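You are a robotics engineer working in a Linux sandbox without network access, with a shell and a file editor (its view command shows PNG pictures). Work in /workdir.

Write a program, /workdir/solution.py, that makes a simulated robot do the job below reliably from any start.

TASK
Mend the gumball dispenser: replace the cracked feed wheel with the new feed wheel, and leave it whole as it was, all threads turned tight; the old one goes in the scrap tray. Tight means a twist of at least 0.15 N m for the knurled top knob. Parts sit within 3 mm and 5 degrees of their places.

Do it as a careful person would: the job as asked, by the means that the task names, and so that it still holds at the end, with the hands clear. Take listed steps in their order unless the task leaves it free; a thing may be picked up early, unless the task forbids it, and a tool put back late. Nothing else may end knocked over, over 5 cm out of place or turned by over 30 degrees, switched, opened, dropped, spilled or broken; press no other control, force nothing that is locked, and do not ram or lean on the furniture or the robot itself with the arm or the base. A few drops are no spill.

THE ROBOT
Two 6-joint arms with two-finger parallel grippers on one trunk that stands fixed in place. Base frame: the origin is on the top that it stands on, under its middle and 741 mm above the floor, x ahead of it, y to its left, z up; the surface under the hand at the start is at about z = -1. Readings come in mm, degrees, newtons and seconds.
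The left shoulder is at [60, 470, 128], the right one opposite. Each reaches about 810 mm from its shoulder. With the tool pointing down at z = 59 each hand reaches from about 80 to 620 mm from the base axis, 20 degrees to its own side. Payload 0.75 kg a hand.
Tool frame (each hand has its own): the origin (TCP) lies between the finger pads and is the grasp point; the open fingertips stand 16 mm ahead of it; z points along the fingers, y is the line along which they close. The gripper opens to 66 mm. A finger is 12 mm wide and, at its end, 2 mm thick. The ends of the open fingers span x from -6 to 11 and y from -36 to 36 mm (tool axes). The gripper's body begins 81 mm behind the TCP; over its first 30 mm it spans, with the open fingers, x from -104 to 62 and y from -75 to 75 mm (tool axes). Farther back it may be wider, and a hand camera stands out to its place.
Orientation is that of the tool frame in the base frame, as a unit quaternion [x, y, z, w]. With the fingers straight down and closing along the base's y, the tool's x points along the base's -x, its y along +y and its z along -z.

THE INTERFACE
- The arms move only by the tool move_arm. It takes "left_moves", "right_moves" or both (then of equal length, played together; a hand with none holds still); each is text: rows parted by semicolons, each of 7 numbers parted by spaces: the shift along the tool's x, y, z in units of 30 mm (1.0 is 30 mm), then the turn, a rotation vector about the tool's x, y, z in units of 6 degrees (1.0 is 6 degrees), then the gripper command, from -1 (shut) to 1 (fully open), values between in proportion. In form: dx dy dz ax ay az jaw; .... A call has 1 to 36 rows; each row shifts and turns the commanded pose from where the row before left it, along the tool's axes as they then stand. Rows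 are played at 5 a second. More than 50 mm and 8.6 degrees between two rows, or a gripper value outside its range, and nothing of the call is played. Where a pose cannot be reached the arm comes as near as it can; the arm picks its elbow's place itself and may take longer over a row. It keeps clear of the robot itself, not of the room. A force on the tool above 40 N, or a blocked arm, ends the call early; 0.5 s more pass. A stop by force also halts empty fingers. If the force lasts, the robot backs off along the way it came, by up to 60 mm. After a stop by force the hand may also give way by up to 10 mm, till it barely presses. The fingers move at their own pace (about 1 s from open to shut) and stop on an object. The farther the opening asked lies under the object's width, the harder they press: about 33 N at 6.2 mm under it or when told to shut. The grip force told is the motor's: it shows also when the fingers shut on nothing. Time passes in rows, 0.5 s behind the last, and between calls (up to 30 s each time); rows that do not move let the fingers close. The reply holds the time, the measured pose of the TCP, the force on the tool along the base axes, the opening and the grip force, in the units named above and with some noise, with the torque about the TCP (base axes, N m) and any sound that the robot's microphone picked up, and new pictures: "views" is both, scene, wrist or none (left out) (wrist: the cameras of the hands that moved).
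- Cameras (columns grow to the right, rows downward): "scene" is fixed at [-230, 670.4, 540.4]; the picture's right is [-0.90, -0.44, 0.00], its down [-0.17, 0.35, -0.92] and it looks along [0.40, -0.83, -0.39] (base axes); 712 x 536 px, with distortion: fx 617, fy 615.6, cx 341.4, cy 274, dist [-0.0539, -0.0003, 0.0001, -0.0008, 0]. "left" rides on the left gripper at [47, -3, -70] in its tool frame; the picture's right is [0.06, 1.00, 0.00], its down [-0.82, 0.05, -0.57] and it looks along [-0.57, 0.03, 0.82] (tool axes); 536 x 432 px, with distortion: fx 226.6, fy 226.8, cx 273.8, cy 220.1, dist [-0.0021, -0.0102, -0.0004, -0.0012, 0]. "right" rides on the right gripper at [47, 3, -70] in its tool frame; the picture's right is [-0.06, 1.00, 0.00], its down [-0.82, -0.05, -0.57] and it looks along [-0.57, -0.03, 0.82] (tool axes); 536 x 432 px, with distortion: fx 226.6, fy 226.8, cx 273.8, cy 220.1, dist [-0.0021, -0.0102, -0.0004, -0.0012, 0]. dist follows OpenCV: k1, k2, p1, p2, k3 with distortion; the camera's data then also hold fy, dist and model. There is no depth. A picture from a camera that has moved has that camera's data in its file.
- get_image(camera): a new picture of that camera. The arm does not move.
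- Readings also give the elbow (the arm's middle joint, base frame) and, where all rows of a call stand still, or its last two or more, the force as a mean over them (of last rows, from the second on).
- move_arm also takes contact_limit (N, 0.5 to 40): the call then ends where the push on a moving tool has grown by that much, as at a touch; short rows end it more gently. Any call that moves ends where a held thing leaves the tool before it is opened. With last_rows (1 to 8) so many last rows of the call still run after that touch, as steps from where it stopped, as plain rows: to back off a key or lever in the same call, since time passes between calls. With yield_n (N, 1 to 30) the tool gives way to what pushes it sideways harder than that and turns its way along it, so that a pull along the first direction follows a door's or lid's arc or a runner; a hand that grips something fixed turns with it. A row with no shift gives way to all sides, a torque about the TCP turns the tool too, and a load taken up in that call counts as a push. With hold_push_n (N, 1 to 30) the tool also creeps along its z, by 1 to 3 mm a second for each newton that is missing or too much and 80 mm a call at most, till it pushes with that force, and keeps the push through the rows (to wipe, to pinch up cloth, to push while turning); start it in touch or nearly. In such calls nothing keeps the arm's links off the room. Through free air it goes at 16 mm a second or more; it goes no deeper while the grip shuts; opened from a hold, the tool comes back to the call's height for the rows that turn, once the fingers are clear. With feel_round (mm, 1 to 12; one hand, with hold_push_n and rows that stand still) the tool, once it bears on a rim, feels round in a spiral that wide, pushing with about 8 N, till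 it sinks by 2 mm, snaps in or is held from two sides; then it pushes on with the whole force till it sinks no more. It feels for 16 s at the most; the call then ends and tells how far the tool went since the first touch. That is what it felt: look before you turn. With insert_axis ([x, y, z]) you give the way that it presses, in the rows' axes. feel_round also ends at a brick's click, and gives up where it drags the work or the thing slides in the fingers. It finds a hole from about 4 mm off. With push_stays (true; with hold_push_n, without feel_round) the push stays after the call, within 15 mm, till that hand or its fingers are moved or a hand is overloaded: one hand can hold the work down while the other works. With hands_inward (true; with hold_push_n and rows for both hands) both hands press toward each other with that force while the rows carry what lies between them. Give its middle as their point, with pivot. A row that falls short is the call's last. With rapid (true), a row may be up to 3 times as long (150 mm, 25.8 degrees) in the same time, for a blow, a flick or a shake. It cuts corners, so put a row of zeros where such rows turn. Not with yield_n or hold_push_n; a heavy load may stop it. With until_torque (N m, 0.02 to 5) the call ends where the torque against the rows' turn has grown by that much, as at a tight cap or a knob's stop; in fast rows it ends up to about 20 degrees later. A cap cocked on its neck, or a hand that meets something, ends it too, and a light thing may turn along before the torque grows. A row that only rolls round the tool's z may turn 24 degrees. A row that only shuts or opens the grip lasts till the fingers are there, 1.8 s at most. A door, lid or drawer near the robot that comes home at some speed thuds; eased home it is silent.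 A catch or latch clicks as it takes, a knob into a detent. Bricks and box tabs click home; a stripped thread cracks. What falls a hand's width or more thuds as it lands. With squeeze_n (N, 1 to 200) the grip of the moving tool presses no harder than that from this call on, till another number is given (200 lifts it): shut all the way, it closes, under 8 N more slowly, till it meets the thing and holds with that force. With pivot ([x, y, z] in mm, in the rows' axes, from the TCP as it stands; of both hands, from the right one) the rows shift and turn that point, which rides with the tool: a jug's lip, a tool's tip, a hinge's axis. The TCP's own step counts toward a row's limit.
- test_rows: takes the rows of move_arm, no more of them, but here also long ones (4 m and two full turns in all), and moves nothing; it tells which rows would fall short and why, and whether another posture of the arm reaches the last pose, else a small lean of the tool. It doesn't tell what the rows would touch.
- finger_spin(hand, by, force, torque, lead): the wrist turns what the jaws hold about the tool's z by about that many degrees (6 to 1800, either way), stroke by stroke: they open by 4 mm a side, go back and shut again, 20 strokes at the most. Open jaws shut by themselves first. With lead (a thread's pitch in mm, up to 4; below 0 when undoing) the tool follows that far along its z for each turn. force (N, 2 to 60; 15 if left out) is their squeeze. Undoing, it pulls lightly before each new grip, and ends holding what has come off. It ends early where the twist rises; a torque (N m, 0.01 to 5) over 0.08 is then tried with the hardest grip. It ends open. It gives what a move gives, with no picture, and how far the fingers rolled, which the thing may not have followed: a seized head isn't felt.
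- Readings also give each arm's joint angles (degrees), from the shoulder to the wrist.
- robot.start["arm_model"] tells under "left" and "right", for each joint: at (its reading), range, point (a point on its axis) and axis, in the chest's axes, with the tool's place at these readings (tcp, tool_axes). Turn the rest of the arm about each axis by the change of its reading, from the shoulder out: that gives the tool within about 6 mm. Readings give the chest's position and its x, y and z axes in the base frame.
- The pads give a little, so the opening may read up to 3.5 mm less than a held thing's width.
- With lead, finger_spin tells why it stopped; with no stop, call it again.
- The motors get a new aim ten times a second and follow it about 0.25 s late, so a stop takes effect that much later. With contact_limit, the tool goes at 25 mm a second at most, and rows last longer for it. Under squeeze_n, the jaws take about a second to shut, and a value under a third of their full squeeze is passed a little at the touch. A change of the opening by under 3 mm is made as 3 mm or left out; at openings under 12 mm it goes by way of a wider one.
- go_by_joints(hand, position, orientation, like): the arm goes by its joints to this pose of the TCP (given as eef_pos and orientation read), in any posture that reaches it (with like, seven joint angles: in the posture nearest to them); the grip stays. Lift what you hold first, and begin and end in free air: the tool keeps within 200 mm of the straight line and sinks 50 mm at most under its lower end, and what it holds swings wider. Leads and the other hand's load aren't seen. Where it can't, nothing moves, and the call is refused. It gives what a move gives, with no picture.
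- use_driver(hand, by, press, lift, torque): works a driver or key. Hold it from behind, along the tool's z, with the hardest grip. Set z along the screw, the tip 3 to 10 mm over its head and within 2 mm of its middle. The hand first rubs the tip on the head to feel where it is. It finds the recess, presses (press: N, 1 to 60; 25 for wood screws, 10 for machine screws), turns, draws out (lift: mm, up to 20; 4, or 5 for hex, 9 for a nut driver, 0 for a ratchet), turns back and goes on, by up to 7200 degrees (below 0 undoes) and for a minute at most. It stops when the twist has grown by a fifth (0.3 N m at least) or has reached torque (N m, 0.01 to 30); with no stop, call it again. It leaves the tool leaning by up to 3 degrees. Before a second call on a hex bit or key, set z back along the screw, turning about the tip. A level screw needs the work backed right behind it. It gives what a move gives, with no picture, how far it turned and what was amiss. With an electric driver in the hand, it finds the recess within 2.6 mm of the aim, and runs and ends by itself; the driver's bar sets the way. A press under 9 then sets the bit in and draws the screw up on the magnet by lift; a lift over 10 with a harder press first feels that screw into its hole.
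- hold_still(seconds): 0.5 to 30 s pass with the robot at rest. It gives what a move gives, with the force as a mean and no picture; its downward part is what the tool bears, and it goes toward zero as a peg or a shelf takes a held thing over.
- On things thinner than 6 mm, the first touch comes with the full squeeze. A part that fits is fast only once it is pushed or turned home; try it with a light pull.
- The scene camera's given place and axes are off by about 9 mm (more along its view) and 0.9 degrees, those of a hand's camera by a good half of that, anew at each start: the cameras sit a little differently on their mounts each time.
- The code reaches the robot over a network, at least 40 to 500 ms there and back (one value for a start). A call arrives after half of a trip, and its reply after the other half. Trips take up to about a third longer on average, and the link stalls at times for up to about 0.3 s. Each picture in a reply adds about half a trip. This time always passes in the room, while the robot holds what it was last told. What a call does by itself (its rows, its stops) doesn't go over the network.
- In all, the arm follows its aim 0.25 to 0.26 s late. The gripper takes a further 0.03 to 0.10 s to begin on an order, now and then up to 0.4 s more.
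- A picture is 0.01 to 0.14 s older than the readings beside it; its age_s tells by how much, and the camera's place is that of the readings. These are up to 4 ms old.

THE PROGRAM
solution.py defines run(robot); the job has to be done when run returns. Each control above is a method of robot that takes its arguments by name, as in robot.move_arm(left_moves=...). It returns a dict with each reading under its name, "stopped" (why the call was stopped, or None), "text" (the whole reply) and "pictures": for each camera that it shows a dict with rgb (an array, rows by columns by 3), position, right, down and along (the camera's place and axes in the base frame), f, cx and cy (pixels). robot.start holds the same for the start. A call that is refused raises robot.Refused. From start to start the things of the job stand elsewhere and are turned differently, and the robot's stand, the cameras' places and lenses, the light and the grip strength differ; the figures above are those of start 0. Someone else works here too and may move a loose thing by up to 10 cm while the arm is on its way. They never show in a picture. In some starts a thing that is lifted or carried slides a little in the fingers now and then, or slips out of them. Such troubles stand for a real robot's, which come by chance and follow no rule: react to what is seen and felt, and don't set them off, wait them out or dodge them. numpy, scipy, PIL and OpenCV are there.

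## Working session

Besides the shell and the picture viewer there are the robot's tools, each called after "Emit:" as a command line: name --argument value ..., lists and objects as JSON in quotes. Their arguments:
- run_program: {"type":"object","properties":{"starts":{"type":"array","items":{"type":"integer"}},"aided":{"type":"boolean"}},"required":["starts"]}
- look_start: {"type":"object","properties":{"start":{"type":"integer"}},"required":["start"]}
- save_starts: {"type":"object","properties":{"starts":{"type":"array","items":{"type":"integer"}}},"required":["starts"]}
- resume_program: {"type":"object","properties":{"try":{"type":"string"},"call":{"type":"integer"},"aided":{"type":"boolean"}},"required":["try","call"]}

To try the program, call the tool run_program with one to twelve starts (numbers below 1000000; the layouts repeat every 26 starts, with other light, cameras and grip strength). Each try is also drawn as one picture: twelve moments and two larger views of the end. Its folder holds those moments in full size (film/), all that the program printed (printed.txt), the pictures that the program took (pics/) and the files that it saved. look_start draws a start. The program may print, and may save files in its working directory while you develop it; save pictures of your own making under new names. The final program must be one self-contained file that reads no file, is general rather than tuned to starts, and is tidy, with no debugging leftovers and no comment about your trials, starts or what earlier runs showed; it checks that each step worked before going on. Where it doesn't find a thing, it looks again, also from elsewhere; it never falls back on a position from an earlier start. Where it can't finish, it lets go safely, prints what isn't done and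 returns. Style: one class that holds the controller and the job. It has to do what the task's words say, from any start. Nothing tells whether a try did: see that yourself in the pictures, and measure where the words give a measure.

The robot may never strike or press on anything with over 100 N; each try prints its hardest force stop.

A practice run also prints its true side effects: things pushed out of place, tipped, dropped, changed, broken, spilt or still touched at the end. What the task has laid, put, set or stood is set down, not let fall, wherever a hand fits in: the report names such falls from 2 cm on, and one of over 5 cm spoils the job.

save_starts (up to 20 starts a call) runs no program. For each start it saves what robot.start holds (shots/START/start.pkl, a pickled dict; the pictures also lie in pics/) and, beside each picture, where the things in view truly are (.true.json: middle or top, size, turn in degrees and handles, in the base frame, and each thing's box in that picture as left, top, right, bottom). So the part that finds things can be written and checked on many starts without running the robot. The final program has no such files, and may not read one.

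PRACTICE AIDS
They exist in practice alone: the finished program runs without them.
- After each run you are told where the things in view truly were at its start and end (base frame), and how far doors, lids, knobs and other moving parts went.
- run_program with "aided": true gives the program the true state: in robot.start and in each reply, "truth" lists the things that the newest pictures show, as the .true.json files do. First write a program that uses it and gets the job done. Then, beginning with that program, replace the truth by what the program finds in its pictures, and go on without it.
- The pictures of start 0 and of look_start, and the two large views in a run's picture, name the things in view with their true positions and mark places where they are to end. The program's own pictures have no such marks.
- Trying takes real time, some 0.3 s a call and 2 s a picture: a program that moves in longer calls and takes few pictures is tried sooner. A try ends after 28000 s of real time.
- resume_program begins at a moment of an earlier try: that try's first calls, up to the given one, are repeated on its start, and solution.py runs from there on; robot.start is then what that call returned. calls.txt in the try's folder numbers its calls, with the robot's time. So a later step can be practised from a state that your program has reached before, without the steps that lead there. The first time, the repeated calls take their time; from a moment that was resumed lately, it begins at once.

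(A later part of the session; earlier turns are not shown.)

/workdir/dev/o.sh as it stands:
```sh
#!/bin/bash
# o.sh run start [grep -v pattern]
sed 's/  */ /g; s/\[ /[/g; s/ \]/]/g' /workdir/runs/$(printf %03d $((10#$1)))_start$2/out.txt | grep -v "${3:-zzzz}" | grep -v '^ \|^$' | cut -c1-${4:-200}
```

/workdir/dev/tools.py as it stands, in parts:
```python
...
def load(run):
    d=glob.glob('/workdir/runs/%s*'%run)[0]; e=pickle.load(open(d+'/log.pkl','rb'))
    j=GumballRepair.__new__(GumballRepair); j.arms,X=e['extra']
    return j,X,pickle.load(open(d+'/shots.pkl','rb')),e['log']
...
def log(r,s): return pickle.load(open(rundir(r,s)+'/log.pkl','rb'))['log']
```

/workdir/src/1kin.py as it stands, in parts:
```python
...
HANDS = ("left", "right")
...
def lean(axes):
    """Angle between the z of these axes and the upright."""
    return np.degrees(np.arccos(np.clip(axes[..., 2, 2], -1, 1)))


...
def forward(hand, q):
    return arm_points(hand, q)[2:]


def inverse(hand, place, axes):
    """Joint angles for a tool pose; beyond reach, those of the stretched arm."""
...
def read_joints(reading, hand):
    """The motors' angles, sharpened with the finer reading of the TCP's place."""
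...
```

Emit:
run_program --starts '[0,27,28]' --aided true

```text
start 0: the program ran to its end; ended at 1625 s after 1087 calls; force stops 0; side effects: none; picture: runs/020_start0/film.png
truly, at the start (base frame, mm): red machine base middle [160.0, -12.0, 113.0], turned -114.0 degrees; new feed wheel middle [148.0, -211.0, 14.0], turned 23.0 degrees; brush plate middle [162.0, -13.0, 104.0], turned -114.0 degrees; gumball globe middle [162.0, -13.0, 141.0], turned -114.0 degrees; globe lid middle [162.0, -13.0, 204.0], turned -114.0 degrees; knurled top knob middle [162.0, -13.0, 227.0], turned -114.0 degrees; cracked feed wheel middle [162.0, -13.0, 102.0], turned -114.0 degrees; scrap tray top [202.0, 183.0, 3.0], turned -27.0 degrees; scrap tray middle [202.0, 183.0, 13.0], turned -117.0 degrees; gumball refill jar middle [481.0, 355.0, 64.0], turned -85.0 degrees; leaflet middle [464.0, -333.0, 131.0], turned -85.0 degrees
truly, at the end (base frame, mm): red machine base middle [161.0, -11.0, 113.0], turned -115.0 degrees; new feed wheel middle [163.0, -12.0, 102.0], turned 132.0 degrees; brush plate middle [163.0, -11.0, 104.0], turned -120.0 degrees; gumball globe middle [163.0, -13.0, 141.0], turned -115.0 degrees; globe lid middle [163.0, -13.0, 203.0], turned -109.0 degrees; knurled top knob middle [163.0, -13.0, 227.0], turned 75.0 degrees; cracked feed wheel middle [201.0, 183.0, 18.0], turned -144.0 degrees; scrap tray top [201.0, 183.0, 3.0], turned -27.0 degrees; leaflet middle [464.0, -333.0, 131.0], turned -85.0 degrees; gumball refill jar middle [481.0, 355.0, 64.0], turned -85.0 degrees; scrap tray middle [201.0, 183.0, 13.0], turned -117.0 degrees
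Trouble: the arm stopped short: stopped in row 7 (left hand): the held thing left the tool; the commanded pose is now the measured one.
Trouble: the new wheel is not in line with the outlet.
The dispenser is mended.

start 27: the program ran to its end; ended at 1285 s after 697 calls; force stops 0; side effects: none; picture: runs/020_start27/film.png
truly, at the start (base frame, mm): red machine base middle [77.0, -125.0, 112.0], turned -79.0 degrees; new feed wheel middle [147.0, -326.0, 13.0], turned 142.0 degrees; brush plate middle [79.0, -125.0, 103.0], turned -79.0 degrees; gumball globe middle [79.0, -125.0, 140.0], turned -79.0 degrees; globe lid middle [79.0, -125.0, 203.0], turned -79.0 degrees; knurled top knob middle [79.0, -125.0, 227.0], turned -79.0 degrees; scrap tray top [20.0, 149.0, 2.0], turned 8.0 degrees; gumball refill jar middle [460.0, 361.0, 63.0], turned -86.0 degrees; leaflet middle [491.0, -390.0, 131.0], turned -90.0 degrees
truly, at the end (base frame, mm): red machine base middle [77.0, -127.0, 112.0], turned -79.0 degrees; brush plate middle [78.0, -126.0, 103.0], turned -79.0 degrees; gumball globe middle [78.0, -127.0, 140.0], turned -78.0 degrees; globe lid middle [78.0, -127.0, 203.0], turned -88.0 degrees; knurled top knob middle [79.0, -126.0, 233.0], turned 73.0 degrees; cracked feed wheel middle [19.0, 149.0, 17.0], turned -151.0 degrees; scrap tray top [20.0, 149.0, 2.0], turned 8.0 degrees; gumball refill jar middle [460.0, 361.0, 63.0], turned -86.0 degrees; leaflet middle [491.0, -390.0, 131.0], turned -90.0 degrees
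Trouble: the knob is not tight on the lid.
Trouble: the knob is not where it was.
Trouble: the knob is nowhere to be seen.
Trouble: the knob is nowhere to be seen.
Not done: tighten the knob.

start 28: the program ran to its end; ended at 1777 s after 953 calls; force stops 0; side effects: none; picture: runs/020_start28/film.png
truly, at the start (base frame, mm): red machine base middle [283.0, -81.0, 109.0], turned -120.0 degrees; new feed wheel middle [127.0, -103.0, 10.0], turned -23.0 degrees; brush plate middle [285.0, -82.0, 100.0], turned -120.0 degrees; gumball globe middle [285.0, -82.0, 137.0], turned -120.0 degrees; globe lid middle [285.0, -82.0, 200.0], turned -120.0 degrees; knurled top knob middle [285.0, -82.0, 224.0], turned -120.0 degrees; cracked feed wheel middle [285.0, -82.0, 98.0], turned -120.0 degrees; scrap tray top [160.0, 164.0, -1.0], turned 24.0 degrees; gumball refill jar middle [493.0, 310.0, 60.0], turned -91.0 degrees; leaflet middle [369.0, -481.0, 128.0], turned -90.0 degrees
truly, at the end (base frame, mm): red machine base middle [283.0, -81.0, 109.0], turned -120.0 degrees; new feed wheel middle [285.0, -82.0, 98.0], turned -1.0 degrees; brush plate middle [286.0, -82.0, 100.0], turned -124.0 degrees; gumball globe middle [283.0, -83.0, 137.0], turned -121.0 degrees; globe lid middle [285.0, -83.0, 200.0], turned -122.0 degrees; knurled top knob middle [285.0, -83.0, 224.0], turned 130.0 degrees; cracked feed wheel middle [161.0, 162.0, 14.0], turned 121.0 degrees; scrap tray top [160.0, 164.0, -1.0], turned 24.0 degrees; leaflet middle [369.0, -481.0, 128.0], turned -90.0 degrees; gumball refill jar middle [493.0, 310.0, 60.0], turned -91.0 degrees
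Trouble: the new wheel is not in line with the outlet.
Trouble: the base is not where it was.
The dispenser is mended.
```

```bash
cd /workdir && dev/o.sh 20 0 'settle True' 170
```

```text
[26] stock (base [156.7 -14.3 -0.8]) (new wheel [142.9 -211.3 -0.6]) (tray [196.6 183.4 -1.3])
[26] === STATE unscrew t 52.10
[30] ...match#0 capped lid 1 d [0.2 0.3 0.2] yaw -0.00 s 0.88
[32] ...match#1 capped lid 2 d [-0.2 0.2 -0.1] yaw 0.00 s 0.88
[101] ...match#2 capped lid 2 d [-0.9 -0.7 -0.7] yaw -0.00 s 0.85
[101] ..match#3 knob 2 d [0.9 0.2 3.8] yaw -0.00 s 0.57
[101] .gap 6.77
[101] truth (base [160. -12. 113.] -114 0) (lid [161. -14. 204.] -113 0) (knob [162. -13. 233.] 86 0)
[101] === STATE knob_aside t 211.30
[101] .plan {hand:left tilt:10 azimuth:270 target:aside place:[288. 376. -0.8] yaw:300.00 cost:5.30}
[105] ....match#4 capped lid 1 d [-0. 0.4 0.8] yaw -0.00 s 0.93
[107] ....match#5 capped lid 2 d [-0. 0.1 -0.] yaw -0.00 s 0.92
[113] ..gauge#6 [3.1 -0.1 18.5] d [-0.1 -0.4 -0.3] [-0.1 0.1 0.] lean 0.62 s 0.59 w 27.40
[116] ..gauge#7 [3.1 0.1 18.7] d [0. 0.3 0.1] [-0.3 -0.1 0.1] lean 0.37 s 0.69 w 27.40
[126] ..lower -0.34 9 side 1.14 lag 0.19 [0.2 1.1 3.2 1.7] F (4 3 10 20 -5) end [0.5 0.2 0.3]
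[131] ...match#8 knob 1 d [-0.1 -0. -1.1] yaw 0.00 s 0.62
[131] truth (base [160. -12. 113.] -114 0) (knob [293. 377. 8.] 25 0)
[131] === STATE lid_aside t 268.10
[131] .plan {hand:left tilt:20 azimuth:290 target:aside place:[456. 124. -0.8] yaw:0.00 cost:6.10}
[134] ....match#9 lid 1 d [0.1 -0.2 -0.8] yaw -0.00 s 0.76
[136] ....match#10 lid 2 d [0.1 0.1 0.2] yaw -0.00 s 0.76
[145] ..gauge#11 [12.4 -0.1 37.5] d [0. -0.8 -0.4] [0.4 0.9 -0.1] lean 0.89 s 0.75 w 25.20
[148] ..gauge#12 [12.4 -0.1 37.5] d [-0. -0. -0.1] [-0. -0.1 0.] lean 0.34 s 0.74 w 25.20
[156] ..lower -1.16 6 side 2.05 lag 0.17 [-0.1 1.9 5.4 3.8] F (2 2 5 7 -2) end [1. -0.7 0.8]
[161] ...match#13 lid 1 d [0.1 0. -2.] yaw -0.00 s 0.77
[161] truth (base [160. -12. 113.] -114 0) (lid [462. 124. 14.] -113 0)
[161] === STATE globe_aside t 318.00
[161] .plan {hand:right tilt:20 azimuth:80 target:aside place:[260. -352. -0.8] yaw:60.00 cost:10.41}
[166] ....match#14 seated globe 1 d [1.3 -0. 0.3] yaw -0.00 s 0.81
[168] ....match#15 seated globe 2 d [-0.1 -0.1 0.] yaw -0.01 s 0.80
[175] ..gauge#16 [40.8 0.3 104.5] d [0. -0. -0.6] [-0.2 -0. 0.1] lean 0.41 s 0.57 w 47.40
[178] ..gauge#17 [41.2 0.4 104.3] d [0.4 0.1 -0.2] [-0.1 0.2 0.] lean 0.43 s 0.51 w 47.70
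[188] ..lower -0.25 9 side 0.48 lag 0.16 [-0.2 1.3 3.2 1.4] F (3 4 16 21 -1) end [-0.2 0.2 0.1]
[193] ...match#18 globe 1 d [-0.7 0. -1.] yaw -0.00 s 0.65
[193] truth (base [160. -12. 113.] -114 0) (globe [266. -351. 53.] -54 0)
[193] === STATE plate_aside t 388.30
[193] .plan {hand:left tilt:40 azimuth:310 target:aside place:[36. 236. -0.8] yaw:50.00 cost:7.55}
[198] ....match#19 base with plate 1 d [-0.8 1.3 -0.1] yaw 153.76 s 0.72
[199] .plan {hand:left tilt:40 azimuth:310 target:aside place:[36. 236. -0.8] yaw:203.76 cost:7.56}
[201] ....match#20 base with plate 1 d [0.1 -0.4 -0.2] yaw 1.26 s 0.72
[203] ....match#21 base with plate 2 d [-0.1 0.2 0.] yaw 0.24 s 0.72
[208] ... !! move_arm (stopped in row 7 (left hand): the held thing left the tool; the commanded pose is now the measured one) stopped in row 7 (left hand): the held thin
[209] ...XX play Mishap('the arm stopped short: stopped in row 7 (left hand): the held thing left the tool; the commanded pose is now the measured one')
[209] CLEAR plate
[209] truth (base [160. -12. 113.] -114 0) (plate [162. -12. 104.] -116 0)
[215] SEARCH plate
[241] found {yaw:-23.10 place:[156.3 -12.8 94.2]} (cracked wheel plate)
[241] truth (base [160. -12. 113.] -114 0) (plate [162. -12. 104.] -116 0)
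[241] === STATE plate_aside t 489.70
[241] .plan {hand:left tilt:40 azimuth:310 target:aside place:[36. 236. -0.8] yaw:26.90 cost:7.56}
[245] ....match#22 base with plate 1 d [0.1 -0.1 -0.3] yaw 0.82 s 0.73
[247] ....match#23 base with plate 2 d [0.1 0.2 0.] yaw -0.14 s 0.71
[255] ..gauge#24 [14. -0.1 20.6] d [-0.1 -0. -1.6] [-0.4 0. -0.9] lean 0.44 s 0.69 w 28.90
[258] ..gauge#25 [14.1 -0.1 20.6] d [0.1 0.1 -0.1] [0.4 0.1 0.6] lean 0.25 s 0.78 w 28.90
[268] ..lower 0.81 9 side 1.09 lag 0.31 [0.2 2.1 4.3 1.1] F (3 5 14 20 -2) end [0.4 -0.6 0.8]
[273] ...match#26 plate 1 d [-0.1 0. 0.3] yaw 175.49 s 0.75
[273] truth (base [160. -12. 113.] -114 0) (plate [42. 235. 8.] -67 0)
[273] === STATE cracked_tray t 570.20
[273] .plan {hand:left tilt:40 azimuth:220 target:tray place:[196.5 183.3 2.4] yaw:485.94 cost:3.10}
[277] ....match#27 base with wheel 1 d [0.2 -0.2 0.1] yaw 0.96 s 0.74
[279] ....match#28 base with wheel 2 d [0. -0.1 0.] yaw 0.71 s 0.73
[286] ..gauge#29 [18.4 -0.1 25.7] d [0. -0.1 -2.2] [1. 0.2 1.2] lean 0.28 s 0.74 w 17.80
[292] ..match#30 tray 2 d [0.3 0.1 0.5] yaw 0.10 s 0.91
[295] ..gauge#31 [18.4 -0. 25.8] d [-0. 0.1 0.1] [-0. 0. 0.2] lean 0.24 s 0.76 w 17.80
[311] ..lower 0.56 15 side 1.44 lag 0.68 [0.7 2.9 5.4 1.4] F (2 4 10 14 -1) end [0.1 -0.7 0.6]
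[316] ...match#32 wheel 1 d [0.2 0.3 0.] yaw -0.47 s 0.85
[316] ..match#33 tray 1 d [-3.9 -0.6 -1.1] yaw 0.05 s 0.86
[316] truth (base [160. -12. 113.] -114 0) (cracked [201. 183. 18.] -144 0)
[316] === STATE new_seat t 648.90
[316] .plan {hand:right tilt:40 azimuth:350 target:seat place:[156.6 -13.3 86.7] yaw:157.61 cost:3.23}
[320] ....match#34 wheel 1 d [-1. -0.2 -0.2] yaw -0.08 s 0.86
[322] ....match#35 wheel 2 d [0. -0.2 -0.1] yaw 0.04 s 0.87
[329] ..gauge#36 [17.5 0. 26.9] d [0.5 -0.2 -0.4] [0.1 0.3 0.] lean 0.17 s 0.80 w 18.10
[335] ...match#37 base 2 d [0.5 -1.5 -0.] yaw -1.95 s 0.83
[337] ..gauge#38 [17.7 0. 26.7] d [0.3 0. -0.2] [1.6 -0.2 2.] lean 0.73 s 0.80 w 18.10
[339] ..gauge#39 [17.7 0. 26.7] d [-0. 0. 0.] [0.1 -0. 0.1] lean 0.32 s 0.81 w 18.10
[350] ..lower -1.91 11 side 2.61 lag 1.42 [0.9 1.5 1. 1.1] F (3 4 5 3 4) end [-0.5 0.5 -1.9]
[351] ..gauge#40 [17.8 0. 26.7] d [0. -0. -0.] [0.1 0.1 0.2] lean 0.24 s 0.78 w 18.10
[382] ..lower -0.85 31 side 2.70 lag 3.35 [3.4 2.3 2.6 3.3] F (4 5 5 3 4) end [-0.7 0.1 -0.8]
[383] ..gauge#41 [20.5 0.1 23.8] d [2.8 0.1 -2.9] [0.4 0.2 0.3] lean 0.20 s 0.53 w 17.80
[389] ..lower 3.11 6 side 2.97 lag 2.25 [2.3 4.9 8.6 1.7] F (6 7 11 15 -6) end [0.3 -1. 3.1]
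[394] ..match#42 base with wheel 1 d [0. 0.7 0.1] yaw -4.64 s 0.76
[394] ..XX put_on Mishap('the new wheel is not in line with the outlet')
[394] CLEAR new wheel
[394] truth (base [160. -12. 113.] -114 0) (new [162. -13. 102.] 122 0)
[396] SEARCH new wheel
[422] found {place:[156.3 -13.8 86.5] yaw:-88.50} (new wheel)
[422] truth (base [160. -12. 113.] -114 0) (new [162. -13. 102.] 122 0)
[422] === STATE new_seat t 815.30
[422] .plan {hand:right tilt:40 azimuth:140 target:seat place:[157.1 -14.8 86.7] yaw:275.66 cost:3.79}
[425] ....match#43 base with wheel 1 d [-0.4 1.2 0.3] yaw -4.09 s 0.76
[427] ....match#44 base with wheel 2 d [0.1 -0.4 0.1] yaw -0.02 s 0.74
[437] ..gauge#45 [18.1 -0.1 25.9] d [0.2 0.1 -0.8] [-2.3 0.3 -2.7] lean 0.20 s 0.79 w 17.80
[442] ...match#46 base 2 d [0.3 0.6 -0.4] yaw 6.36 s 0.80
[444] ..gauge#47 [18.1 -0. 25.8] d [0. 0. -0.] [0. 0. 0.2] lean 0.41 s 0.77 w 17.80
[447] ..gauge#48 [18.1 -0. 25.8] d [0. -0. -0.] [0.1 0. 0.1] lean 0.11 s 0.79 w 17.80
[458] ..lower -2.37 11 side 1.13 lag 3.39 [1.9 1.8 2. 0.5] F (4 3 3 4 4) end [-0.3 -0.5 -2.4]
[459] ..gauge#49 [18.3 0.1 25.6] d [0.2 0.1 -0.2] [0. 0.6 0.5] lean 0.59 s 0.79 w 17.80
[489] ..lower -0.92 30 side 1.99 lag 2.75 [1.7 1.7 1.5 1.] F (4 4 3 4 4) end [-0.2 -0.2 -0.9]
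[490] ..gauge#50 [18.2 0.1 25.7] d [-0. 0. 0.1] [0.2 -0. 0.2] lean 0.32 s 0.74 w 17.80
[496] ..lower 0.93 6 side 2.14 lag 1.64 [1.6 3.8 7.1 1.9] F (2 2 9 15 -2) end [0.2 -0.1 1.1]
[501] ..match#51 base with wheel 1 d [0.1 0. 0.5] yaw 0.15 s 0.77
[501] truth (base [160. -11. 113.] -114 0) (new [162. -12. 102.] 128 0)
[501] === STATE plate_seat t 926.50
[501] .plan {hand:left tilt:40 azimuth:340 target:seat place:[157. -13.4 94.8] yaw:157.91 cost:3.55}
[506] ....match#52 plate 1 d [0. 0. 0.1] yaw 0.36 s 0.81
[508] ....match#53 plate 2 d [0.1 0.2 -0.] yaw -0.13 s 0.82
[514] ..gauge#54 [14.8 -0. 21.2] d [0.8 0.4 -1.] [-0.3 0.9 0.1] lean 0.60 s 0.74 w 28.10
[519] ...match#55 base with wheel 2 d [-0.4 0.3 -0.7] yaw -0.40 s 0.79
[521] ..gauge#56 [14.8 -0. 21.3] d [-0. 0. 0.] [-0.2 -0.1 -0.2] lean 0.46 s 0.67 w 28.10
[525] ..gauge#57 [14.8 -0. 21.3] d [-0. -0. 0.] [0. 0. 0.] lean 0.41 s 0.67 w 28.10
[537] ..lower 1.21 12 side 0.90 lag 2.94 [2.9 6.1 9.5 2.3] F (3 5 6 15 -5) end [0.9 -0.2 1.7]
[542] ..match#58 base with plate 1 d [-0.1 0.7 1.] yaw -1.49 s 0.73
[542] truth (base [160. -12. 113.] -114 0) (plate [163. -13. 104.] -112 0)
[542] === STATE globe_seat t 1007.50
[542] .plan {hand:right tilt:20 azimuth:140 target:seat place:[156.6 -13.1 86.1] yaw:0.00 cost:2.73}
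[547] ....match#59 globe 1 d [0.1 0. -0.1] yaw -0.00 s 0.66
[549] ....match#60 globe 2 d [0.1 0.1 0.3] yaw -0.00 s 0.65
[555] ..gauge#61 [40.2 -0.5 103.5] d [0.6 -0.4 -0.5] [0.2 0.4 -0.1] lean 0.59 s 0.50 w 45.90
[560] ...match#62 base with plate 2 d [0.8 -1.4 0.1] yaw -0.00 s 0.68
[562] ..gauge#63 [40.4 -0.3 103.6] d [0.3 0.2 0.1] [-0.1 0.1 0.] lean 0.73 s 0.55 w 45.90
[567] ..gauge#64 [40.9 -0.2 103.5] d [0.4 0.1 -0.1] [-0.1 0.2 0.] lean 0.10 s 0.54 w 45.90
[578] ..lower 1.41 11 side 2.38 lag 3.25 [3. 6.2 9.9 4.3] F (4 5 9 16 -6) end [-0.6 -0.1 4.]
[583] ..match#65 seated globe 1 d [-1.1 -0.5 0.8] yaw -0.00 s 0.75
[583] truth (base [160. -12. 113.] -114 0) (globe [161. -14. 141.] -114 0)
[583] === STATE lid_seat t 1090.70
[583] .plan {hand:left tilt:20 azimuth:290 target:seat place:[157.4 -14.4 188.2] yaw:0.00 cost:4.42}
[588] ....match#66 lid 1 d [-0.2 -0.3 -0.] yaw -0.00 s 0.78
[590] ....match#67 lid 2 d [-0. -0.1 -0.1] yaw -0.00 s 0.79
[597] ..gauge#68 [13.4 -0.2 36.3] d [0. 0.5 -0.4] [0. -0.1 -0.] lean 0.81 s 0.76 w 25.20
[603] ...match#69 seated globe 2 d [-0.3 1.4 1.8] yaw 0.00 s 0.57
[605] ..gauge#70 [13.6 -0.2 36.6] d [0.2 0.1 0.2] [-0. 0.7 0.] lean 0.87 s 0.77 w 25.20
[607] ..gauge#71 [13.6 -0.1 36.5] d [-0. 0. -0.] [0. -0.1 -0.] lean 0.10 s 0.76 w 25.20
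[617] ..lower -1.19 10 side 1.18 lag 1.44 [0.7 -1. 0. -0.9] F (4 4 3 4 3) end [0.1 0. -1.2]
[618] ..gauge#72 [13.6 -0.2 36.5] d [0. -0. 0.] [0. 0.1 -0.] lean 0.32 s 0.79 w 25.20
[624] ..lower -1.01 6 side 2.00 lag -0.28 [-0.3 2.7 6.1 3.1] F (2 4 2 7 -6) end [0.2 1.1 0.3]
[629] ..match#73 lid 1 d [-0.7 1.1 -0.9] yaw -0.00 s 0.75
[629] truth (base [160. -12. 113.] -114 0) (lid [162. -12. 204.] -108 0)
[629] === STATE knob_seat t 1170.60
[629] .plan {hand:left tilt:10 azimuth:210 target:seat place:[157.2 -13. 225.4] yaw:10.00 cost:3.15}
[632] ....match#74 knob 1 d [-0.1 0.1 -0.4] yaw 0.00 s 0.57
[634] ....match#75 knob 2 d [0.1 0.1 0.4] yaw 0.00 s 0.57
[640] ..gauge#76 [5.1 0.1 20.4] d [1.3 0.5 1.5] [-0.2 1.8 0.] lean 1.82 s 0.71 w 27.40
[646] ...match#77 lid 2 d [-0.7 0.5 -1.7] yaw -0.00 s 0.77
[648] ..gauge#78 [4.9 -0.4 20.7] d [-0.1 -0.5 0.3] [1.3 0.3 -0.3] lean 1.53 s 0.62 w 27.40
[650] ..gauge#79 [4.9 -0.2 20.5] d [-0. 0.1 -0.2] [-0.2 -0.3 0.] lean 0.33 s 0.64 w 27.40
[656] ..lower 0.92 6 side 0.90 lag -0.16 [-0.2 1.5 5.1 2.2] F (4 5 6 7 -7) end [0.3 0.2 1.4]
[661] ..match#80 capped lid 1 d [0.4 0.3 1.] yaw -0.00 s 0.90
[661] truth (base [160. -11. 113.] -114 0) (knob [162. -12. 233.] 99 0)
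[661] === STATE tighten t 1232.20
[666] ...match#81 capped lid 1 d [0.7 -0.1 1.3] yaw -0.00 s 0.88
[668] ...match#82 capped lid 2 d [-0.1 -0.1 -0.1] yaw -0.00 s 0.87
[716] .wind False 19 18 12 18 12 18 14 19 14 19 12 19 16 19 18 16 19 18 16 21 21 18 18 16 18 16 18 16 18 18 14 21 16 23 18 19 19 16 23 19 z 234.41 -114 160
[772] .wind False 23 16 23 16 18 14 21 18 16 18 16 21 18 18 14 21 18 18 19 19 19 18 16 21 18 18 12 18 16 19 16 21 18 19 19 18 18 19 19 21 14 19 18 21 16 18 14 14 z 235.03
[833] .wind False 23 18 18 16 19 14 21 12 21 16 23 19 21 18 21 18 21 16 21 16 18 12 23 18 18 18 19 18 18 19 18 16 19 19 21 18 18 19 16 19 18 16 23 18 19 19 16 23 16 18 z 
[892] .wind False 23 16 19 14 16 16 19 18 18 19 18 19 19 18 16 21 16 23 18 16 21 19 18 18 18 16 23 18 18 16 23 18 19 18 14 19 18 19 16 16 18 19 19 18 18 16 21 z 233.96 -1
[953] .wind False 14 21 18 14 21 18 16 18 14 19 18 18 16 19 19 19 18 18 18 18 19 14 21 18 16 23 16 21 19 19 19 21 19 23 19 14 23 12 21 18 18 21 19 18 16 18 16 23 z 232.90
[996] .wind False 18 18 18 18 14 19 14 19 12 21 14 16 21 16 23 14 16 21 18 16 21 18 14 16 21 18 14 21 19 14 16 16 14 18 z 233.01 -114 145
[1039] .wind False 18 10 16 18 18 12 18 16 18 16 21 16 18 12 16 18 18 18 14 18 19 16 16 21 18 14 18 12 14 21 16 21 14 14 z 234.42 -114 -144
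[1052] ..settle False 10 [2. 0.2 -0.]
[1074] .wind True 10 19 14 21 18 14 21 19 14 19 14 19 16 18 14 25 23 30 32 34 z 232.90 -115 75
[1086] ...match#83 capped lid 2 d [0.6 -1.1 -0.1] yaw 0.00 s 0.85
[1086] ..match#84 knob 2 d [-0.1 -0.4 -2.1] yaw 0.00 s 0.53
[1086] .gap 0.85
[1086] truth (base [161. -11. 113.] -115 0) (lid [163. -13. 203.] -109 0) (knob [163. -13. 227.] 75 0)
[1087] === STATE end t 1625.10
[1087] truth (base [161. -11. 113.] -115 0) (new [163. -12. 102.] 132 0) (plate [163. -11. 104.] -120 0) (globe [163. -13. 141.] -115 0) (lid [163. -13. 203.] -109 0) (kn
```

```bash
cd /workdir && dev/o.sh 20 27 'settle True' 150 | sed -n '/STATE knob_seat/,$p' | head -40; dev/o.sh 20 28 'settle True' 130 | grep -B2 -A2 'XX'; dev/o.sh 20 28 'settle True' 250 | grep 'wind\|gap\|knob \[' | tail -6
```

```text
[473] === STATE knob_seat t 884.50
[473] .plan {hand:right tilt:0 azimuth:140 target:seat place:[79.2 -125.9 225.3] yaw:170.00 cost:1.43}
[476] ....match#63 knob 1 d [-0.5 0.3 -2.6] yaw 0.00 s 0.59
[478] ....match#64 knob 2 d [0.2 -0.1 1.5] yaw 0.00 s 0.58
[485] ..gauge#65 [2.5 -0.1 16.1] d [0.6 0.8 -2.3] [0. 0.2 0.] lean 0.70 s 0.83 w 26.70
[492] ...match#66 lid 2 d [1.3 -0. -0.3] yaw -0.00 s 0.76
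[494] ..gauge#67 [2.4 -0.2 16.3] d [-0.2 -0.1 0.2] [0.4 -0.1 -0.] lean 0.07 s 0.65 w 26.70
[496] ..gauge#68 [2.3 -0.1 16.3] d [-0. 0.1 -0.] [-0. -0.1 -0.] lean 0.15 s 0.71 w 26.70
[504] ..lower 0.25 8 side 1.13 lag 0.43 [0.4 1.7 4.3 1.4] F (4 4 15 16 -2) end [0.1 -0.4 0.3]
[509] ..match#69 capped lid 1 d [-0.4 -0.8 0.3] yaw -0.00 s 0.92
[509] truth (base [76. -126. 112.] -79 0) (knob [79. -126. 233.] -52 0)
[509] === STATE tighten t 955.70
[512] ...match#70 capped lid 1 d [-0.8 -0.4 0.8] yaw -0.00 s 0.83
[514] ...match#71 capped lid 2 d [0. 0. -0.2] yaw -0.00 s 0.81
[596] .wind True 28 24 24 26 23 24 24 23 24 23 24 23 24 23 24 24 24 24 24 23 21 21 23 24 24 26 24 24 24 26 21 24 21 19 19 24 24 21 23 21 24 19 24 21 1
[608] ...match#72 capped lid 2 d [0.2 -0.5 -0.4] yaw -0.00 s 0.82
[608] ..match#73 knob 2 d [0.4 1. 3.1] yaw -0.00 s 0.56
[608] .gap 6.06
[608] .XX tighten Mishap('the knob is not tight on the lid')
[608] CLEAR knob
[608] truth (base [77. -127. 112.] -79 0) (knob [79. -126. 233.] 73 0)
[610] SEARCH knob
[636] found {yaw:169.97 place:[420.8 -422.8 3.3]} (new wheel plate globe lid)
[636] truth (base [77. -127. 112.] -79 0) (knob [79. -126. 233.] 73 0)
[636] === STATE tighten t 1123.10
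[639] ...match#74 knob 1 d [-9. -9. -2.] yaw 0.00 s 0.00
[639] ...match#75 knob 1 d [3.5 -1.1 2.1] yaw 0.00 s 0.15
[639] ...match#76 knob 1 d [5.1 -6.7 0.1] yaw 0.00 s 0.21
[639] ...match#77 knob 1 d [-1.5 -3.1 0.1] yaw -0.00 s 0.21
[639] ...XX locate Mishap('the knob is not where it was')
[639] CLEAR knob
[639] truth (base [77. -127. 112.] -79 0) (knob [79. -126. 233.] 73 0)
[641] SEARCH knob
[666] .XX search Mishap('the knob is nowhere to be seen')
[666] CLEAR knob
[666] truth (base [77. -127. 112.] -79 0) (knob [79. -126. 233.] 73 0)
[668] SEARCH knob
[694] .XX search Mishap('the knob is nowhere to be seen')
[694] CLEAR knob
[694] truth (base [77. -127. 112.] -79 0) (knob [79. -126. 233.] 73 0)
[357] ..lower 3.59 6 side 1.16 lag 1.57 [1.6 4.8 8.6 1.1] F (6 6 12 13 -5) end [0.2 0.4 3.]
[362] ..match#40 base with wheel 1 d [-0. -0.2 0.6] yaw -8.76 s 0.78
[362] ..XX put_on Mishap('the new wheel is not in line with the outlet')
[362] CLEAR new wheel
[362] truth (base [283. -81. 109.] -120 0) (new [285. -82. 98.] -8 0)
--
[535] ...match#62 base with plate 1 d [0.7 -1.4 -3.] yaw 0.00 s 0.29
[535] ...match#63 base with plate 1 d [-1.7 7. 1.6] yaw 0.00 s 0.16
[535] ...XX locate Mishap('the base is not where it was')
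[535] CLEAR globe
[535] truth (base [283. -81. 109.] -120 0) (globe [95. -119. 273.] -121 1)
[889] .wind False 15 15 9 9 13 15 11 13 13 11 13 15 13 13 18 6 11 13 15 18 7 15 z 235.60 -120 -162
[917] .wind False 16 11 9 16 11 18 7 15 13 16 13 11 11 15 11 16 16 13 11 11 15 z 233.03 -120 -90
[940] .wind True 15 16 16 16 18 6 16 15 13 25 27 24 25 29 33 31 42 z 234.96 -120 130
[952] .gap 1.23
[952] truth (base [283. -81. 109.] -120 0) (lid [285. -83. 200.] -122 0) (knob [285. -83. 224.] 130 0)
[953] truth (base [283. -81. 109.] -120 0) (new [285. -82. 98.] -1 0) (plate [286. -82. 100.] -124 0) (globe [283. -83. 137.] -121 0) (lid [285. -83. 200.] -122 0) (knob [285. -83. 224.] 130 0) (cracked [161. 162. 14.] 121 0) (tray [160. 164. 9.] -66
```

```bash
cd /workdir && cat > dev/a13.py <<'EOF'
# a13.py run start from names: changes of truth yaw/centre
exec(open('/workdir/dev/tools.py').read())
L=log(*sys.argv[1:3]); last={}
for i,(n,k,d) in enumerate(L):
    if i<int(sys.argv[3]): continue
    for t in d.get('truth') or []:
        if 'centre' in t and any(a in t['name'] for a in sys.argv[4:]):
            v=(tuple(map(int,t['centre'])),int(t['yaw']),t['tilt'])
            if last.get(t['name'])!=v: print(i,int(d['time']),d['stack'][-5:-2],t['name'],v)
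            last[t['name']]=v
EOF
python3 dev/a13.py 20 0 540 new plate | cut -c1-120; python3 dev/a13.py 20 28 640 plate| cut -c1-120
```

```text
540 1006 ['let_go', 'draw_back', 'set_opening'] new feed wheel ((162, -13, 102), 128, 0)
540 1006 ['let_go', 'draw_back', 'set_opening'] brush plate ((163, -13, 104), -112, 0)
707 1289 ['attempt', 'tighten', 'wind'] new feed wheel ((163, -12, 102), 135, 0)
707 1289 ['attempt', 'tighten', 'wind'] brush plate ((163, -13, 104), -114, 0)
788 1359 ['attempt', 'tighten', 'wind'] new feed wheel ((162, -12, 102), 131, 0)
788 1359 ['attempt', 'tighten', 'wind'] brush plate ((164, -12, 104), -99, 0)
790 1361 ['attempt', 'tighten', 'wind'] new feed wheel ((162, -12, 102), 133, 0)
790 1361 ['attempt', 'tighten', 'wind'] brush plate ((163, -11, 104), -119, 0)
797 1366 ['attempt', 'tighten', 'wind'] new feed wheel ((162, -11, 102), 133, 0)
798 1367 ['attempt', 'tighten', 'wind'] new feed wheel ((162, -12, 102), 133, 0)
799 1368 ['attempt', 'tighten', 'wind'] new feed wheel ((162, -11, 102), 133, 0)
800 1369 ['attempt', 'tighten', 'wind'] new feed wheel ((162, -12, 102), 133, 0)
801 1370 ['attempt', 'tighten', 'wind'] new feed wheel ((162, -11, 102), 133, 0)
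802 1371 ['attempt', 'tighten', 'wind'] new feed wheel ((162, -12, 102), 133, 0)
971 1513 ['attempt', 'tighten', 'wind'] brush plate ((163, -12, 104), -119, 0)
980 1520 ['attempt', 'tighten', 'wind'] new feed wheel ((163, -12, 102), 133, 0)
980 1520 ['attempt', 'tighten', 'wind'] brush plate ((163, -11, 104), -119, 0)
981 1520 ['attempt', 'tighten', 'wind'] new feed wheel ((162, -12, 102), 133, 0)
981 1520 ['attempt', 'tighten', 'wind'] brush plate ((163, -12, 104), -119, 0)
982 1521 ['attempt', 'tighten', 'wind'] new feed wheel ((163, -12, 102), 133, 0)
1003 1541 ['tighten', 'grip_knob', 'set_opening'] brush plate ((163, -11, 104), -119, 0)
1004 1542 ['tighten', 'grip_knob', 'press'] brush plate ((163, -12, 104), -119, 0)
1011 1548 ['attempt', 'tighten', 'wind'] brush plate ((163, -11, 104), -119, 0)
1036 1567 ['attempt', 'tighten', 'wind'] brush plate ((163, -12, 104), -119, 0)
1037 1568 ['attempt', 'tighten', 'wind'] brush plate ((163, -11, 104), -119, 0)
1052 1583 ['tighten', 'grip_knob', 'set_opening'] brush plate ((163, -12, 104), -119, 0)
1059 1589 ['attempt', 'tighten', 'wind'] brush plate ((163, -11, 104), -119, 0)
1063 1592 ['attempt', 'tighten', 'wind'] brush plate ((164, -11, 104), -119, 0)
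1064 1592 ['attempt', 'tighten', 'wind'] brush plate ((163, -11, 104), -119, 0)
1065 1593 ['attempt', 'tighten', 'wind'] brush plate ((164, -11, 104), -119, 0)
1067 1595 ['attempt', 'tighten', 'wind'] brush plate ((163, -11, 104), -119, 0)
1070 1597 ['attempt', 'tighten', 'wind'] new feed wheel ((163, -12, 102), 132, 0)
1070 1597 ['attempt', 'tighten', 'wind'] brush plate ((163, -11, 104), -120, 0)
640 1345 ['look_round', 'look', 'snap'] brush plate ((286, -81, 100), -118, 0)
727 1514 ['attempt', 'tighten', 'wind'] brush plate ((286, -82, 100), -118, 0)
733 1520 ['attempt', 'tighten', 'wind'] brush plate ((286, -81, 100), -118, 0)
739 1526 ['attempt', 'tighten', 'wind'] brush plate ((286, -82, 100), -118, 0)
747 1534 ['tighten', 'release_knob', 'set_opening'] brush plate ((286, -81, 100), -118, 0)
769 1559 ['attempt', 'tighten', 'wind'] brush plate ((286, -82, 100), -118, 0)
774 1564 ['tighten', 'release_knob', 'set_opening'] brush plate ((286, -81, 100), -118, 0)
784 1577 ['attempt', 'tighten', 'wind'] brush plate ((286, -82, 100), -118, 0)
792 1585 ['attempt', 'tighten', 'wind'] brush plate ((286, -81, 100), -118, 0)
794 1587 ['attempt', 'tighten', 'wind'] brush plate ((286, -82, 100), -118, 0)
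795 1587 ['attempt', 'tighten', 'wind'] brush plate ((286, -81, 100), -118, 0)
796 1588 ['attempt', 'tighten', 'wind'] brush plate ((286, -82, 100), -118, 0)
804 1600 ['tighten', 'grip_knob', 'set_opening'] brush plate ((286, -81, 100), -118, 0)
805 1601 ['tighten', 'grip_knob', 'press'] brush plate ((286, -82, 100), -118, 0)
806 1602 ['attempt', 'tighten', 'wind'] brush plate ((286, -81, 100), -118, 0)
815 1611 ['attempt', 'tighten', 'wind'] brush plate ((286, -82, 100), -118, 0)
897 1703 ['attempt', 'tighten', 'wind'] brush plate ((284, -82, 100), -126, 0)
901 1707 ['attempt', 'tighten', 'wind'] brush plate ((286, -82, 100), -124, 0)
```

```bash
cd /workdir && cat > dev/a14.py <<'EOF'
# a14.py run start from to: roll calls
exec(open('/workdir/dev/tools.py').read())
np.set_printoptions(precision=1)
L=log(*sys.argv[1:3]); T={}
for i,(n,k,d) in enumerate(L):
    for t in d.get('truth') or []:
        if 'centre' in t: T[t['name'].split()[-1]]=t
    if not int(sys.argv[3])<=i<int(sys.argv[4]) or n!='move_arm': continue
    h=[x for x in HANDS if x+'_moves' in k][0]; A=L[i+1][2]['arms'][h]; q=read_joints(d,h); p,R=forward(h,q+A['cal'][:6])
    print(i,[s for s in d['stack'] if s not in('send','play','rest')][-1][:7],'q6 %.0f'%q[5],'lag',inverse(h,*A['aim'])-q,'p',p+A['shift'],'l%.1f'%(180-lean(R)),'F',np.round(d[h+'_wrist_force']).astype(int),'Tz',d[h+'_torque'][2],*[(int(T[x]['yaw'])) for x in('knob','plate')])
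EOF
python3 dev/a14.py 20 27 33 48 | tr -s ' '; python3 dev/a14.py 20 27 517 526| tr -s ' '; python3 dev/a14.py 20 0 774 792| tr -s ' '; python3 - <<'EOF'
import pickle
L=pickle.load(open('/workdir/runs/020_start0/log.pkl','rb'))['log']
print(L[788][2]['truth'][:1], L[788][2]['text'][-300:])
EOF
```

```text
33 line q6 -1 lag [ 0. -1.9 0.3 0.1 -0.3 0. ] p [ 81.1 -124.4 236.8] l0.3 F [0 8 4] Tz 0.02 -79 -79
34 roll q6 149 lag [ 0. -1.8 0.1 0.1 -0.1 0.6] p [ 81. -124.6 236.3] l0.3 F [ 1 10 4] Tz -0.02 -79 -79
35 set_ope q6 149 lag [0. 0.6 0.8 0. 0. 0. ] p [ 80.5 -124.9 236.4] l0.3 F [-1 6 0] Tz -0.02 -79 -79
36 press q6 149 lag [-0. 0.6 0.8 0. 0. 0. ] p [ 80.5 -124.9 236.3] l0.3 F [-1 4 14] Tz -0.04 -79 -79
37 roll q6 -150 lag [ 0. -0.9 -0.4 -0. -0. -0. ] p [ 80.5 -124.9 236.3] l0.3 F [ 0 3 14] Tz -0.03 -139 -79
38 press q6 -150 lag [ 0. -0.9 -0.4 -0. -0. 0.3] p [ 80.5 -124.9 236.4] l0.3 F [0 2 1] Tz -0.05 -139 -79
39 set_ope q6 -150 lag [ 0. -0.9 -0.4 -0. -0. 0.3] p [ 80.5 -124.9 236.3] l0.3 F [ 0 0 -1] Tz -0.04 -139 -79
40 roll q6 148 lag [ 0.1 -0.9 -0.3 0.3 -0.3 1.1] p [ 81.1 -125.3 236.7] l0.2 F [ 0 -4 -3] Tz 0.02 -139 -79
41 settle q6 149 lag [ 0.1 -0.9 -0.3 0.3 -0.3 0.4] p [ 80.7 -125.3 236.7] l0.2 F [ 0 -2 -1] Tz 0.03 -139 -79
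42 set_ope q6 149 lag [ 0. 0.6 0.8 -0. 0. 0. ] p [ 80.4 -124.6 236.5] l0.3 F [ 0 -3 -2] Tz -0.01 -139 -79
43 press q6 149 lag [0. 0.6 0.8 0. 0. 0. ] p [ 80.5 -124.6 236.4] l0.3 F [ 0 0 13] Tz -0.01 -139 -79
44 roll q6 -150 lag [ 0. -0.9 -0.4 -0. -0. 0. ] p [ 80.8 -124.7 236.6] l0.3 F [-1 5 14] Tz -0.05 162 -79
45 press q6 -150 lag [-0. -0.9 -0.4 -0. 0. 0.3] p [ 80.8 -124.6 236.6] l0.3 F [-1 0 0] Tz 0.0 162 -79
46 set_ope q6 -150 lag [-0. -0.9 -0.4 -0. 0. 0.3] p [ 80.8 -124.6 236.6] l0.3 F [ 1 -2 -2] Tz -0.02 162 -79
47 roll q6 149 lag [ 0. -0.9 -0.2 0.1 -0.2 0.9] p [ 81.2 -125. 237.2] l0.3 F [0 1 0] Tz 0.04 162 -79
517 line q6 -0 lag [ 0.4 -1.2 0.6 0.1 -0.6 0.8] p [ 79.5 -126.8 238.7] l0.4 F [0 7 3] Tz 0.03 -52 -79
518 roll q6 -150 lag [ 0.5 -1.2 0.5 -0. -0.5 0.3] p [ 80. -127. 237.8] l0.3 F [-1 5 2] Tz -0.02 -52 -79
519 set_ope q6 -150 lag [ 0. 0.6 0.8 -0. 0. 0. ] p [ 79.7 -126.6 237.6] l0.4 F [-1 5 0] Tz 0.0 -52 -79
520 press q6 -151 lag [ 0.1 0.6 0.8 -0.1 0. 0.3] p [ 79.7 -126.7 237.6] l0.4 F [-4 5 9] Tz -0.06 -51 -79
521 roll q6 -137 lag [ 0.2 0.6 0.8 -0.3 -0. 1.6] p [ 79.8 -126.7 237.6] l0.6 F [-4 2 8] Tz 0.03 -65 -79
522 roll q6 -134 lag [ 0.2 0.6 0.8 -0.3 -0. 1.4] p [ 79.8 -126.7 237.6] l0.6 F [-3 3 8] Tz 0.07 -68 -79
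523 roll q6 -131 lag [ 0.2 0.6 0.8 -0.3 -0. 1.4] p [ 79.8 -126.7 237.6] l0.6 F [-3 2 7] Tz 0.02 -71 -79
524 roll q6 -128 lag [ 0.2 0.6 0.8 -0.3 -0. 1.5] p [ 79.8 -126.7 237.6] l0.6 F [-2 3 7] Tz 0.08 -74 -79
525 roll q6 -125 lag [ 0.2 0.6 0.8 -0.3 -0. 1.3] p [ 79.8 -126.7 237.6] l0.6 F [-4 3 7] Tz 0.03 -78 -79
774 roll q6 -150 lag [ 0.9 -1.3 -1.2 -1.1 0.5 -0. ] p [160.4 -13.8 233.9] l0.9 F [2 8 4] Tz 0.04 -142 -114
775 settle q6 -151 lag [ 1.2 -1.3 -1.5 -0.3 0.6 0.7] p [162.3 -14.3 233.6] l0.2 F [-1 -2 -2] Tz 0.01 -142 -114
776 settle q6 -151 lag [ 0.8 -1.3 -1.4 -0.2 -0.2 0.7] p [159.3 -13.8 234.9] l0.1 F [-1 -4 -4] Tz 0.01 -142 -114
777 settle q6 -151 lag [ 0.7 -1.3 -0.9 -0.2 0.3 0.7] p [159. -13.1 237.2] l0.2 F [-2 -4 -3] Tz 0.02 -142 -114
778 settle q6 -151 lag [ 0.6 -1.3 -0.9 0.2 0.3 0.9] p [158.8 -13. 237.2] l0.2 F [ 2 10 4] Tz 0.01 -142 -114
779 settle q6 -150 lag [ 0.6 -1.3 -0.9 0.2 0.3 0.8] p [158.3 -12.9 237.4] l0.3 F [-1 -1 -2] Tz -0.04 -142 -114
780 settle q6 -150 lag [ 0.5 -1.3 -0.9 0.2 0.3 0.8] p [157.8 -12.8 237.4] l0.3 F [-1 -2 -2] Tz 0.0 -142 -114
781 set_ope q6 -150 lag [0. 0.5 0.8 0. 0. 0. ] p [157.8 -12.8 237.4] l0.3 F [ 0 -1 0] Tz -0.01 -142 -114
782 press q6 -151 lag [ 0.2 0.6 0.4 -0.3 0.3 0.3] p [158.1 -12.8 235.5] l0.3 F [ 1 14 20] Tz -0.04 -136 -114
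783 roll q6 -136 lag [ 0.2 0.6 0.2 -0.3 0.4 1.3] p [158.2 -13. 235. ] l0.2 F [ 0 11 19] Tz 0.03 -149 -114
784 roll q6 -133 lag [ 0.2 0.7 0. -0.3 0.5 1. ] p [158.2 -13.2 234.6] l0.2 F [ 0 13 21] Tz 0.07 -152 -114
785 roll q6 -130 lag [ 0.2 0.7 -0.1 -0.3 0.6 1. ] p [158.3 -13.3 234.4] l0.3 F [ 2 13 20] Tz 0.06 -155 -114
786 roll q6 -127 lag [ 0.2 0.7 -0.1 -0.2 0.6 0.9] p [158.3 -13.4 234.4] l0.2 F [ 0 6 15] Tz 0.04 -158 -114
787 roll q6 -112 lag [ 0.2 0.7 -0.1 -0.2 0.5 1.1] p [158.4 -13.7 234.4] l0.1 F [-2 0 11] Tz 0.01 -172 -114
788 roll q6 -109 lag [ 0.2 0.7 -0.1 -0.2 0.5 0.8] p [158.4 -13.8 234.3] l0.1 F [ 0 6 18] Tz 0.05 -175 -99
789 roll q6 -94 lag [ 0.2 0.7 -0.1 -0.2 0.4 1.2] p [158.3 -14.1 234.4] l0.1 F [-3 -3 10] Tz 0.04 170 -99
790 roll q6 -91 lag [ 0.2 0.7 -0.1 -0.2 0.4 0.7] p [158.3 -14.2 234.3] l0.1 F [-1 -1 11] Tz 0.05 167 -119
791 roll q6 -76 lag [ 0.2 0.7 -0.2 -0.2 0.3 1.2] p [158.2 -14.5 234.2] l0.2 F [-2 -2 7] Tz 0.01 152 -119
[{'name': 'red machine base', 'centre': [160.0, -11.0, 113.0], 'size': [112.0, 117.0, 228.0], 'yaw': -114.0, 'tilt': 0, 'foot_top_z': [-1.0, 227.0]}] dth: 26.6
right_grasp_force: 33.0
right_joint angles: [77.6, 22.9, 0.0, 56.9, 1.0, 98.1, -109.0]
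right_elbow: [97.0, -301.9, 381.1]
right joints allow a turn about the tool's z of: [280.0, -60.0]
chest position: [0.1, 0.1, 128.2]
chest axes: [[1.0, 0.0, 0.0001], [0.0, 1.0, 0.0], [-0.0001, 0.0, 1.0]]
```

```bash
cd /workdir && sed -i "s/'lag',inverse(h,\*A\['aim'\])-q,//; s/for x in('knob','plate')\])/for x in('knob','plate')],T['knob']['centre'][2],T['base']['tilt'],d[h+'_width'])/" dev/a14.py && python3 dev/a14.py 20 0 673 678 | tr -s ' ';python3 dev/a14.py 20 0 704 709 | tr -s ' '; python3 dev/a14.py 20 28 893 903| tr -s ' '
```

```text
673 roll q6 -150 p [156.7 -13.5 235. ] l0.2 F [2 7 1] Tz -0.01 99 -112 233.0 0 41.8
674 set_ope q6 -150 p [156.7 -13.5 235. ] l0.2 F [2 8 1] Tz -0.05 99 -112 234.0 0 27.8
675 press q6 -150 p [156.8 -13.5 235. ] l0.1 F [ 1 14 23] Tz 0.01 100 -112 233.0 0 27.8
676 roll q6 -136 p [157. -13.7 234.9] l0.1 F [-2 0 16] Tz 0.08 86 -112 233.0 0 27.8
677 roll q6 -133 p [156.9 -13.5 234.9] l0.2 F [-2 3 15] Tz 0.05 82 -112 234.0 0 27.8
704 roll q6 80 p [156.2 -13.9 234. ] l0.3 F [-2 -3 8] Tz 0.04 -131 -112 233.0 0 27.4
705 roll q6 83 p [156.3 -13.5 234.1] l0.4 F [-2 -2 8] Tz 0.01 -134 -112 233.0 0 27.4
706 roll q6 86 p [156.3 -13.6 234. ] l0.3 F [-2 -1 9] Tz 0.02 -137 -112 233.0 0 27.4
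707 roll q6 101 p [156.4 -13.5 234. ] l0.3 F [-1 3 12] Tz 0.06 -152 -114 233.0 0 27.4
708 roll q6 104 p [156.5 -13.3 234. ] l0.2 F [ 0 9 17] Tz 0.07 -155 -114 233.0 0 27.4
893 settle q6 -148 p [279.7 -80.6 233.8] l0.2 F [0 1 0] Tz -0.05 -162 -118 225.0 0 41.5
894 set_ope q6 -148 p [281.5 -80.4 233.5] l0.4 F [3 6 4] Tz -0.01 -158 -118 225.0 0 27.0
895 press q6 -148 p [281.5 -80.6 232.8] l0.4 F [ 6 10 15] Tz -0.02 -155 -118 225.0 0 26.9
896 roll q6 -133 p [281.5 -80.9 231.9] l0.3 F [ 4 5 14] Tz 0.01 -168 -118 225.0 0 26.7
897 roll q6 -118 p [281.4 -81.3 231.7] l0.2 F [ 0 -3 5] Tz 0.06 177 -126 225.0 0 26.7
898 roll q6 -103 p [281.4 -81.8 232.1] l0.2 F [ 2 2 12] Tz 0.07 162 -126 225.0 0 26.7
899 roll q6 -88 p [281.4 -81.9 231.8] l0.2 F [ 4 4 15] Tz 0.05 148 -126 225.0 0 26.7
900 roll q6 -73 p [281.2 -82.2 231.6] l0.2 F [ 2 4 16] Tz 0.06 134 -126 225.0 0 26.5
901 roll q6 -58 p [280.9 -82.6 231.6] l0.3 F [ 1 0 14] Tz 0.01 119 -124 225.0 0 26.5
902 roll q6 -55 p [280.8 -82.7 231.4] l0.3 F [ 3 6 18] Tz 0.03 116 -124 225.0 0 26.5
```

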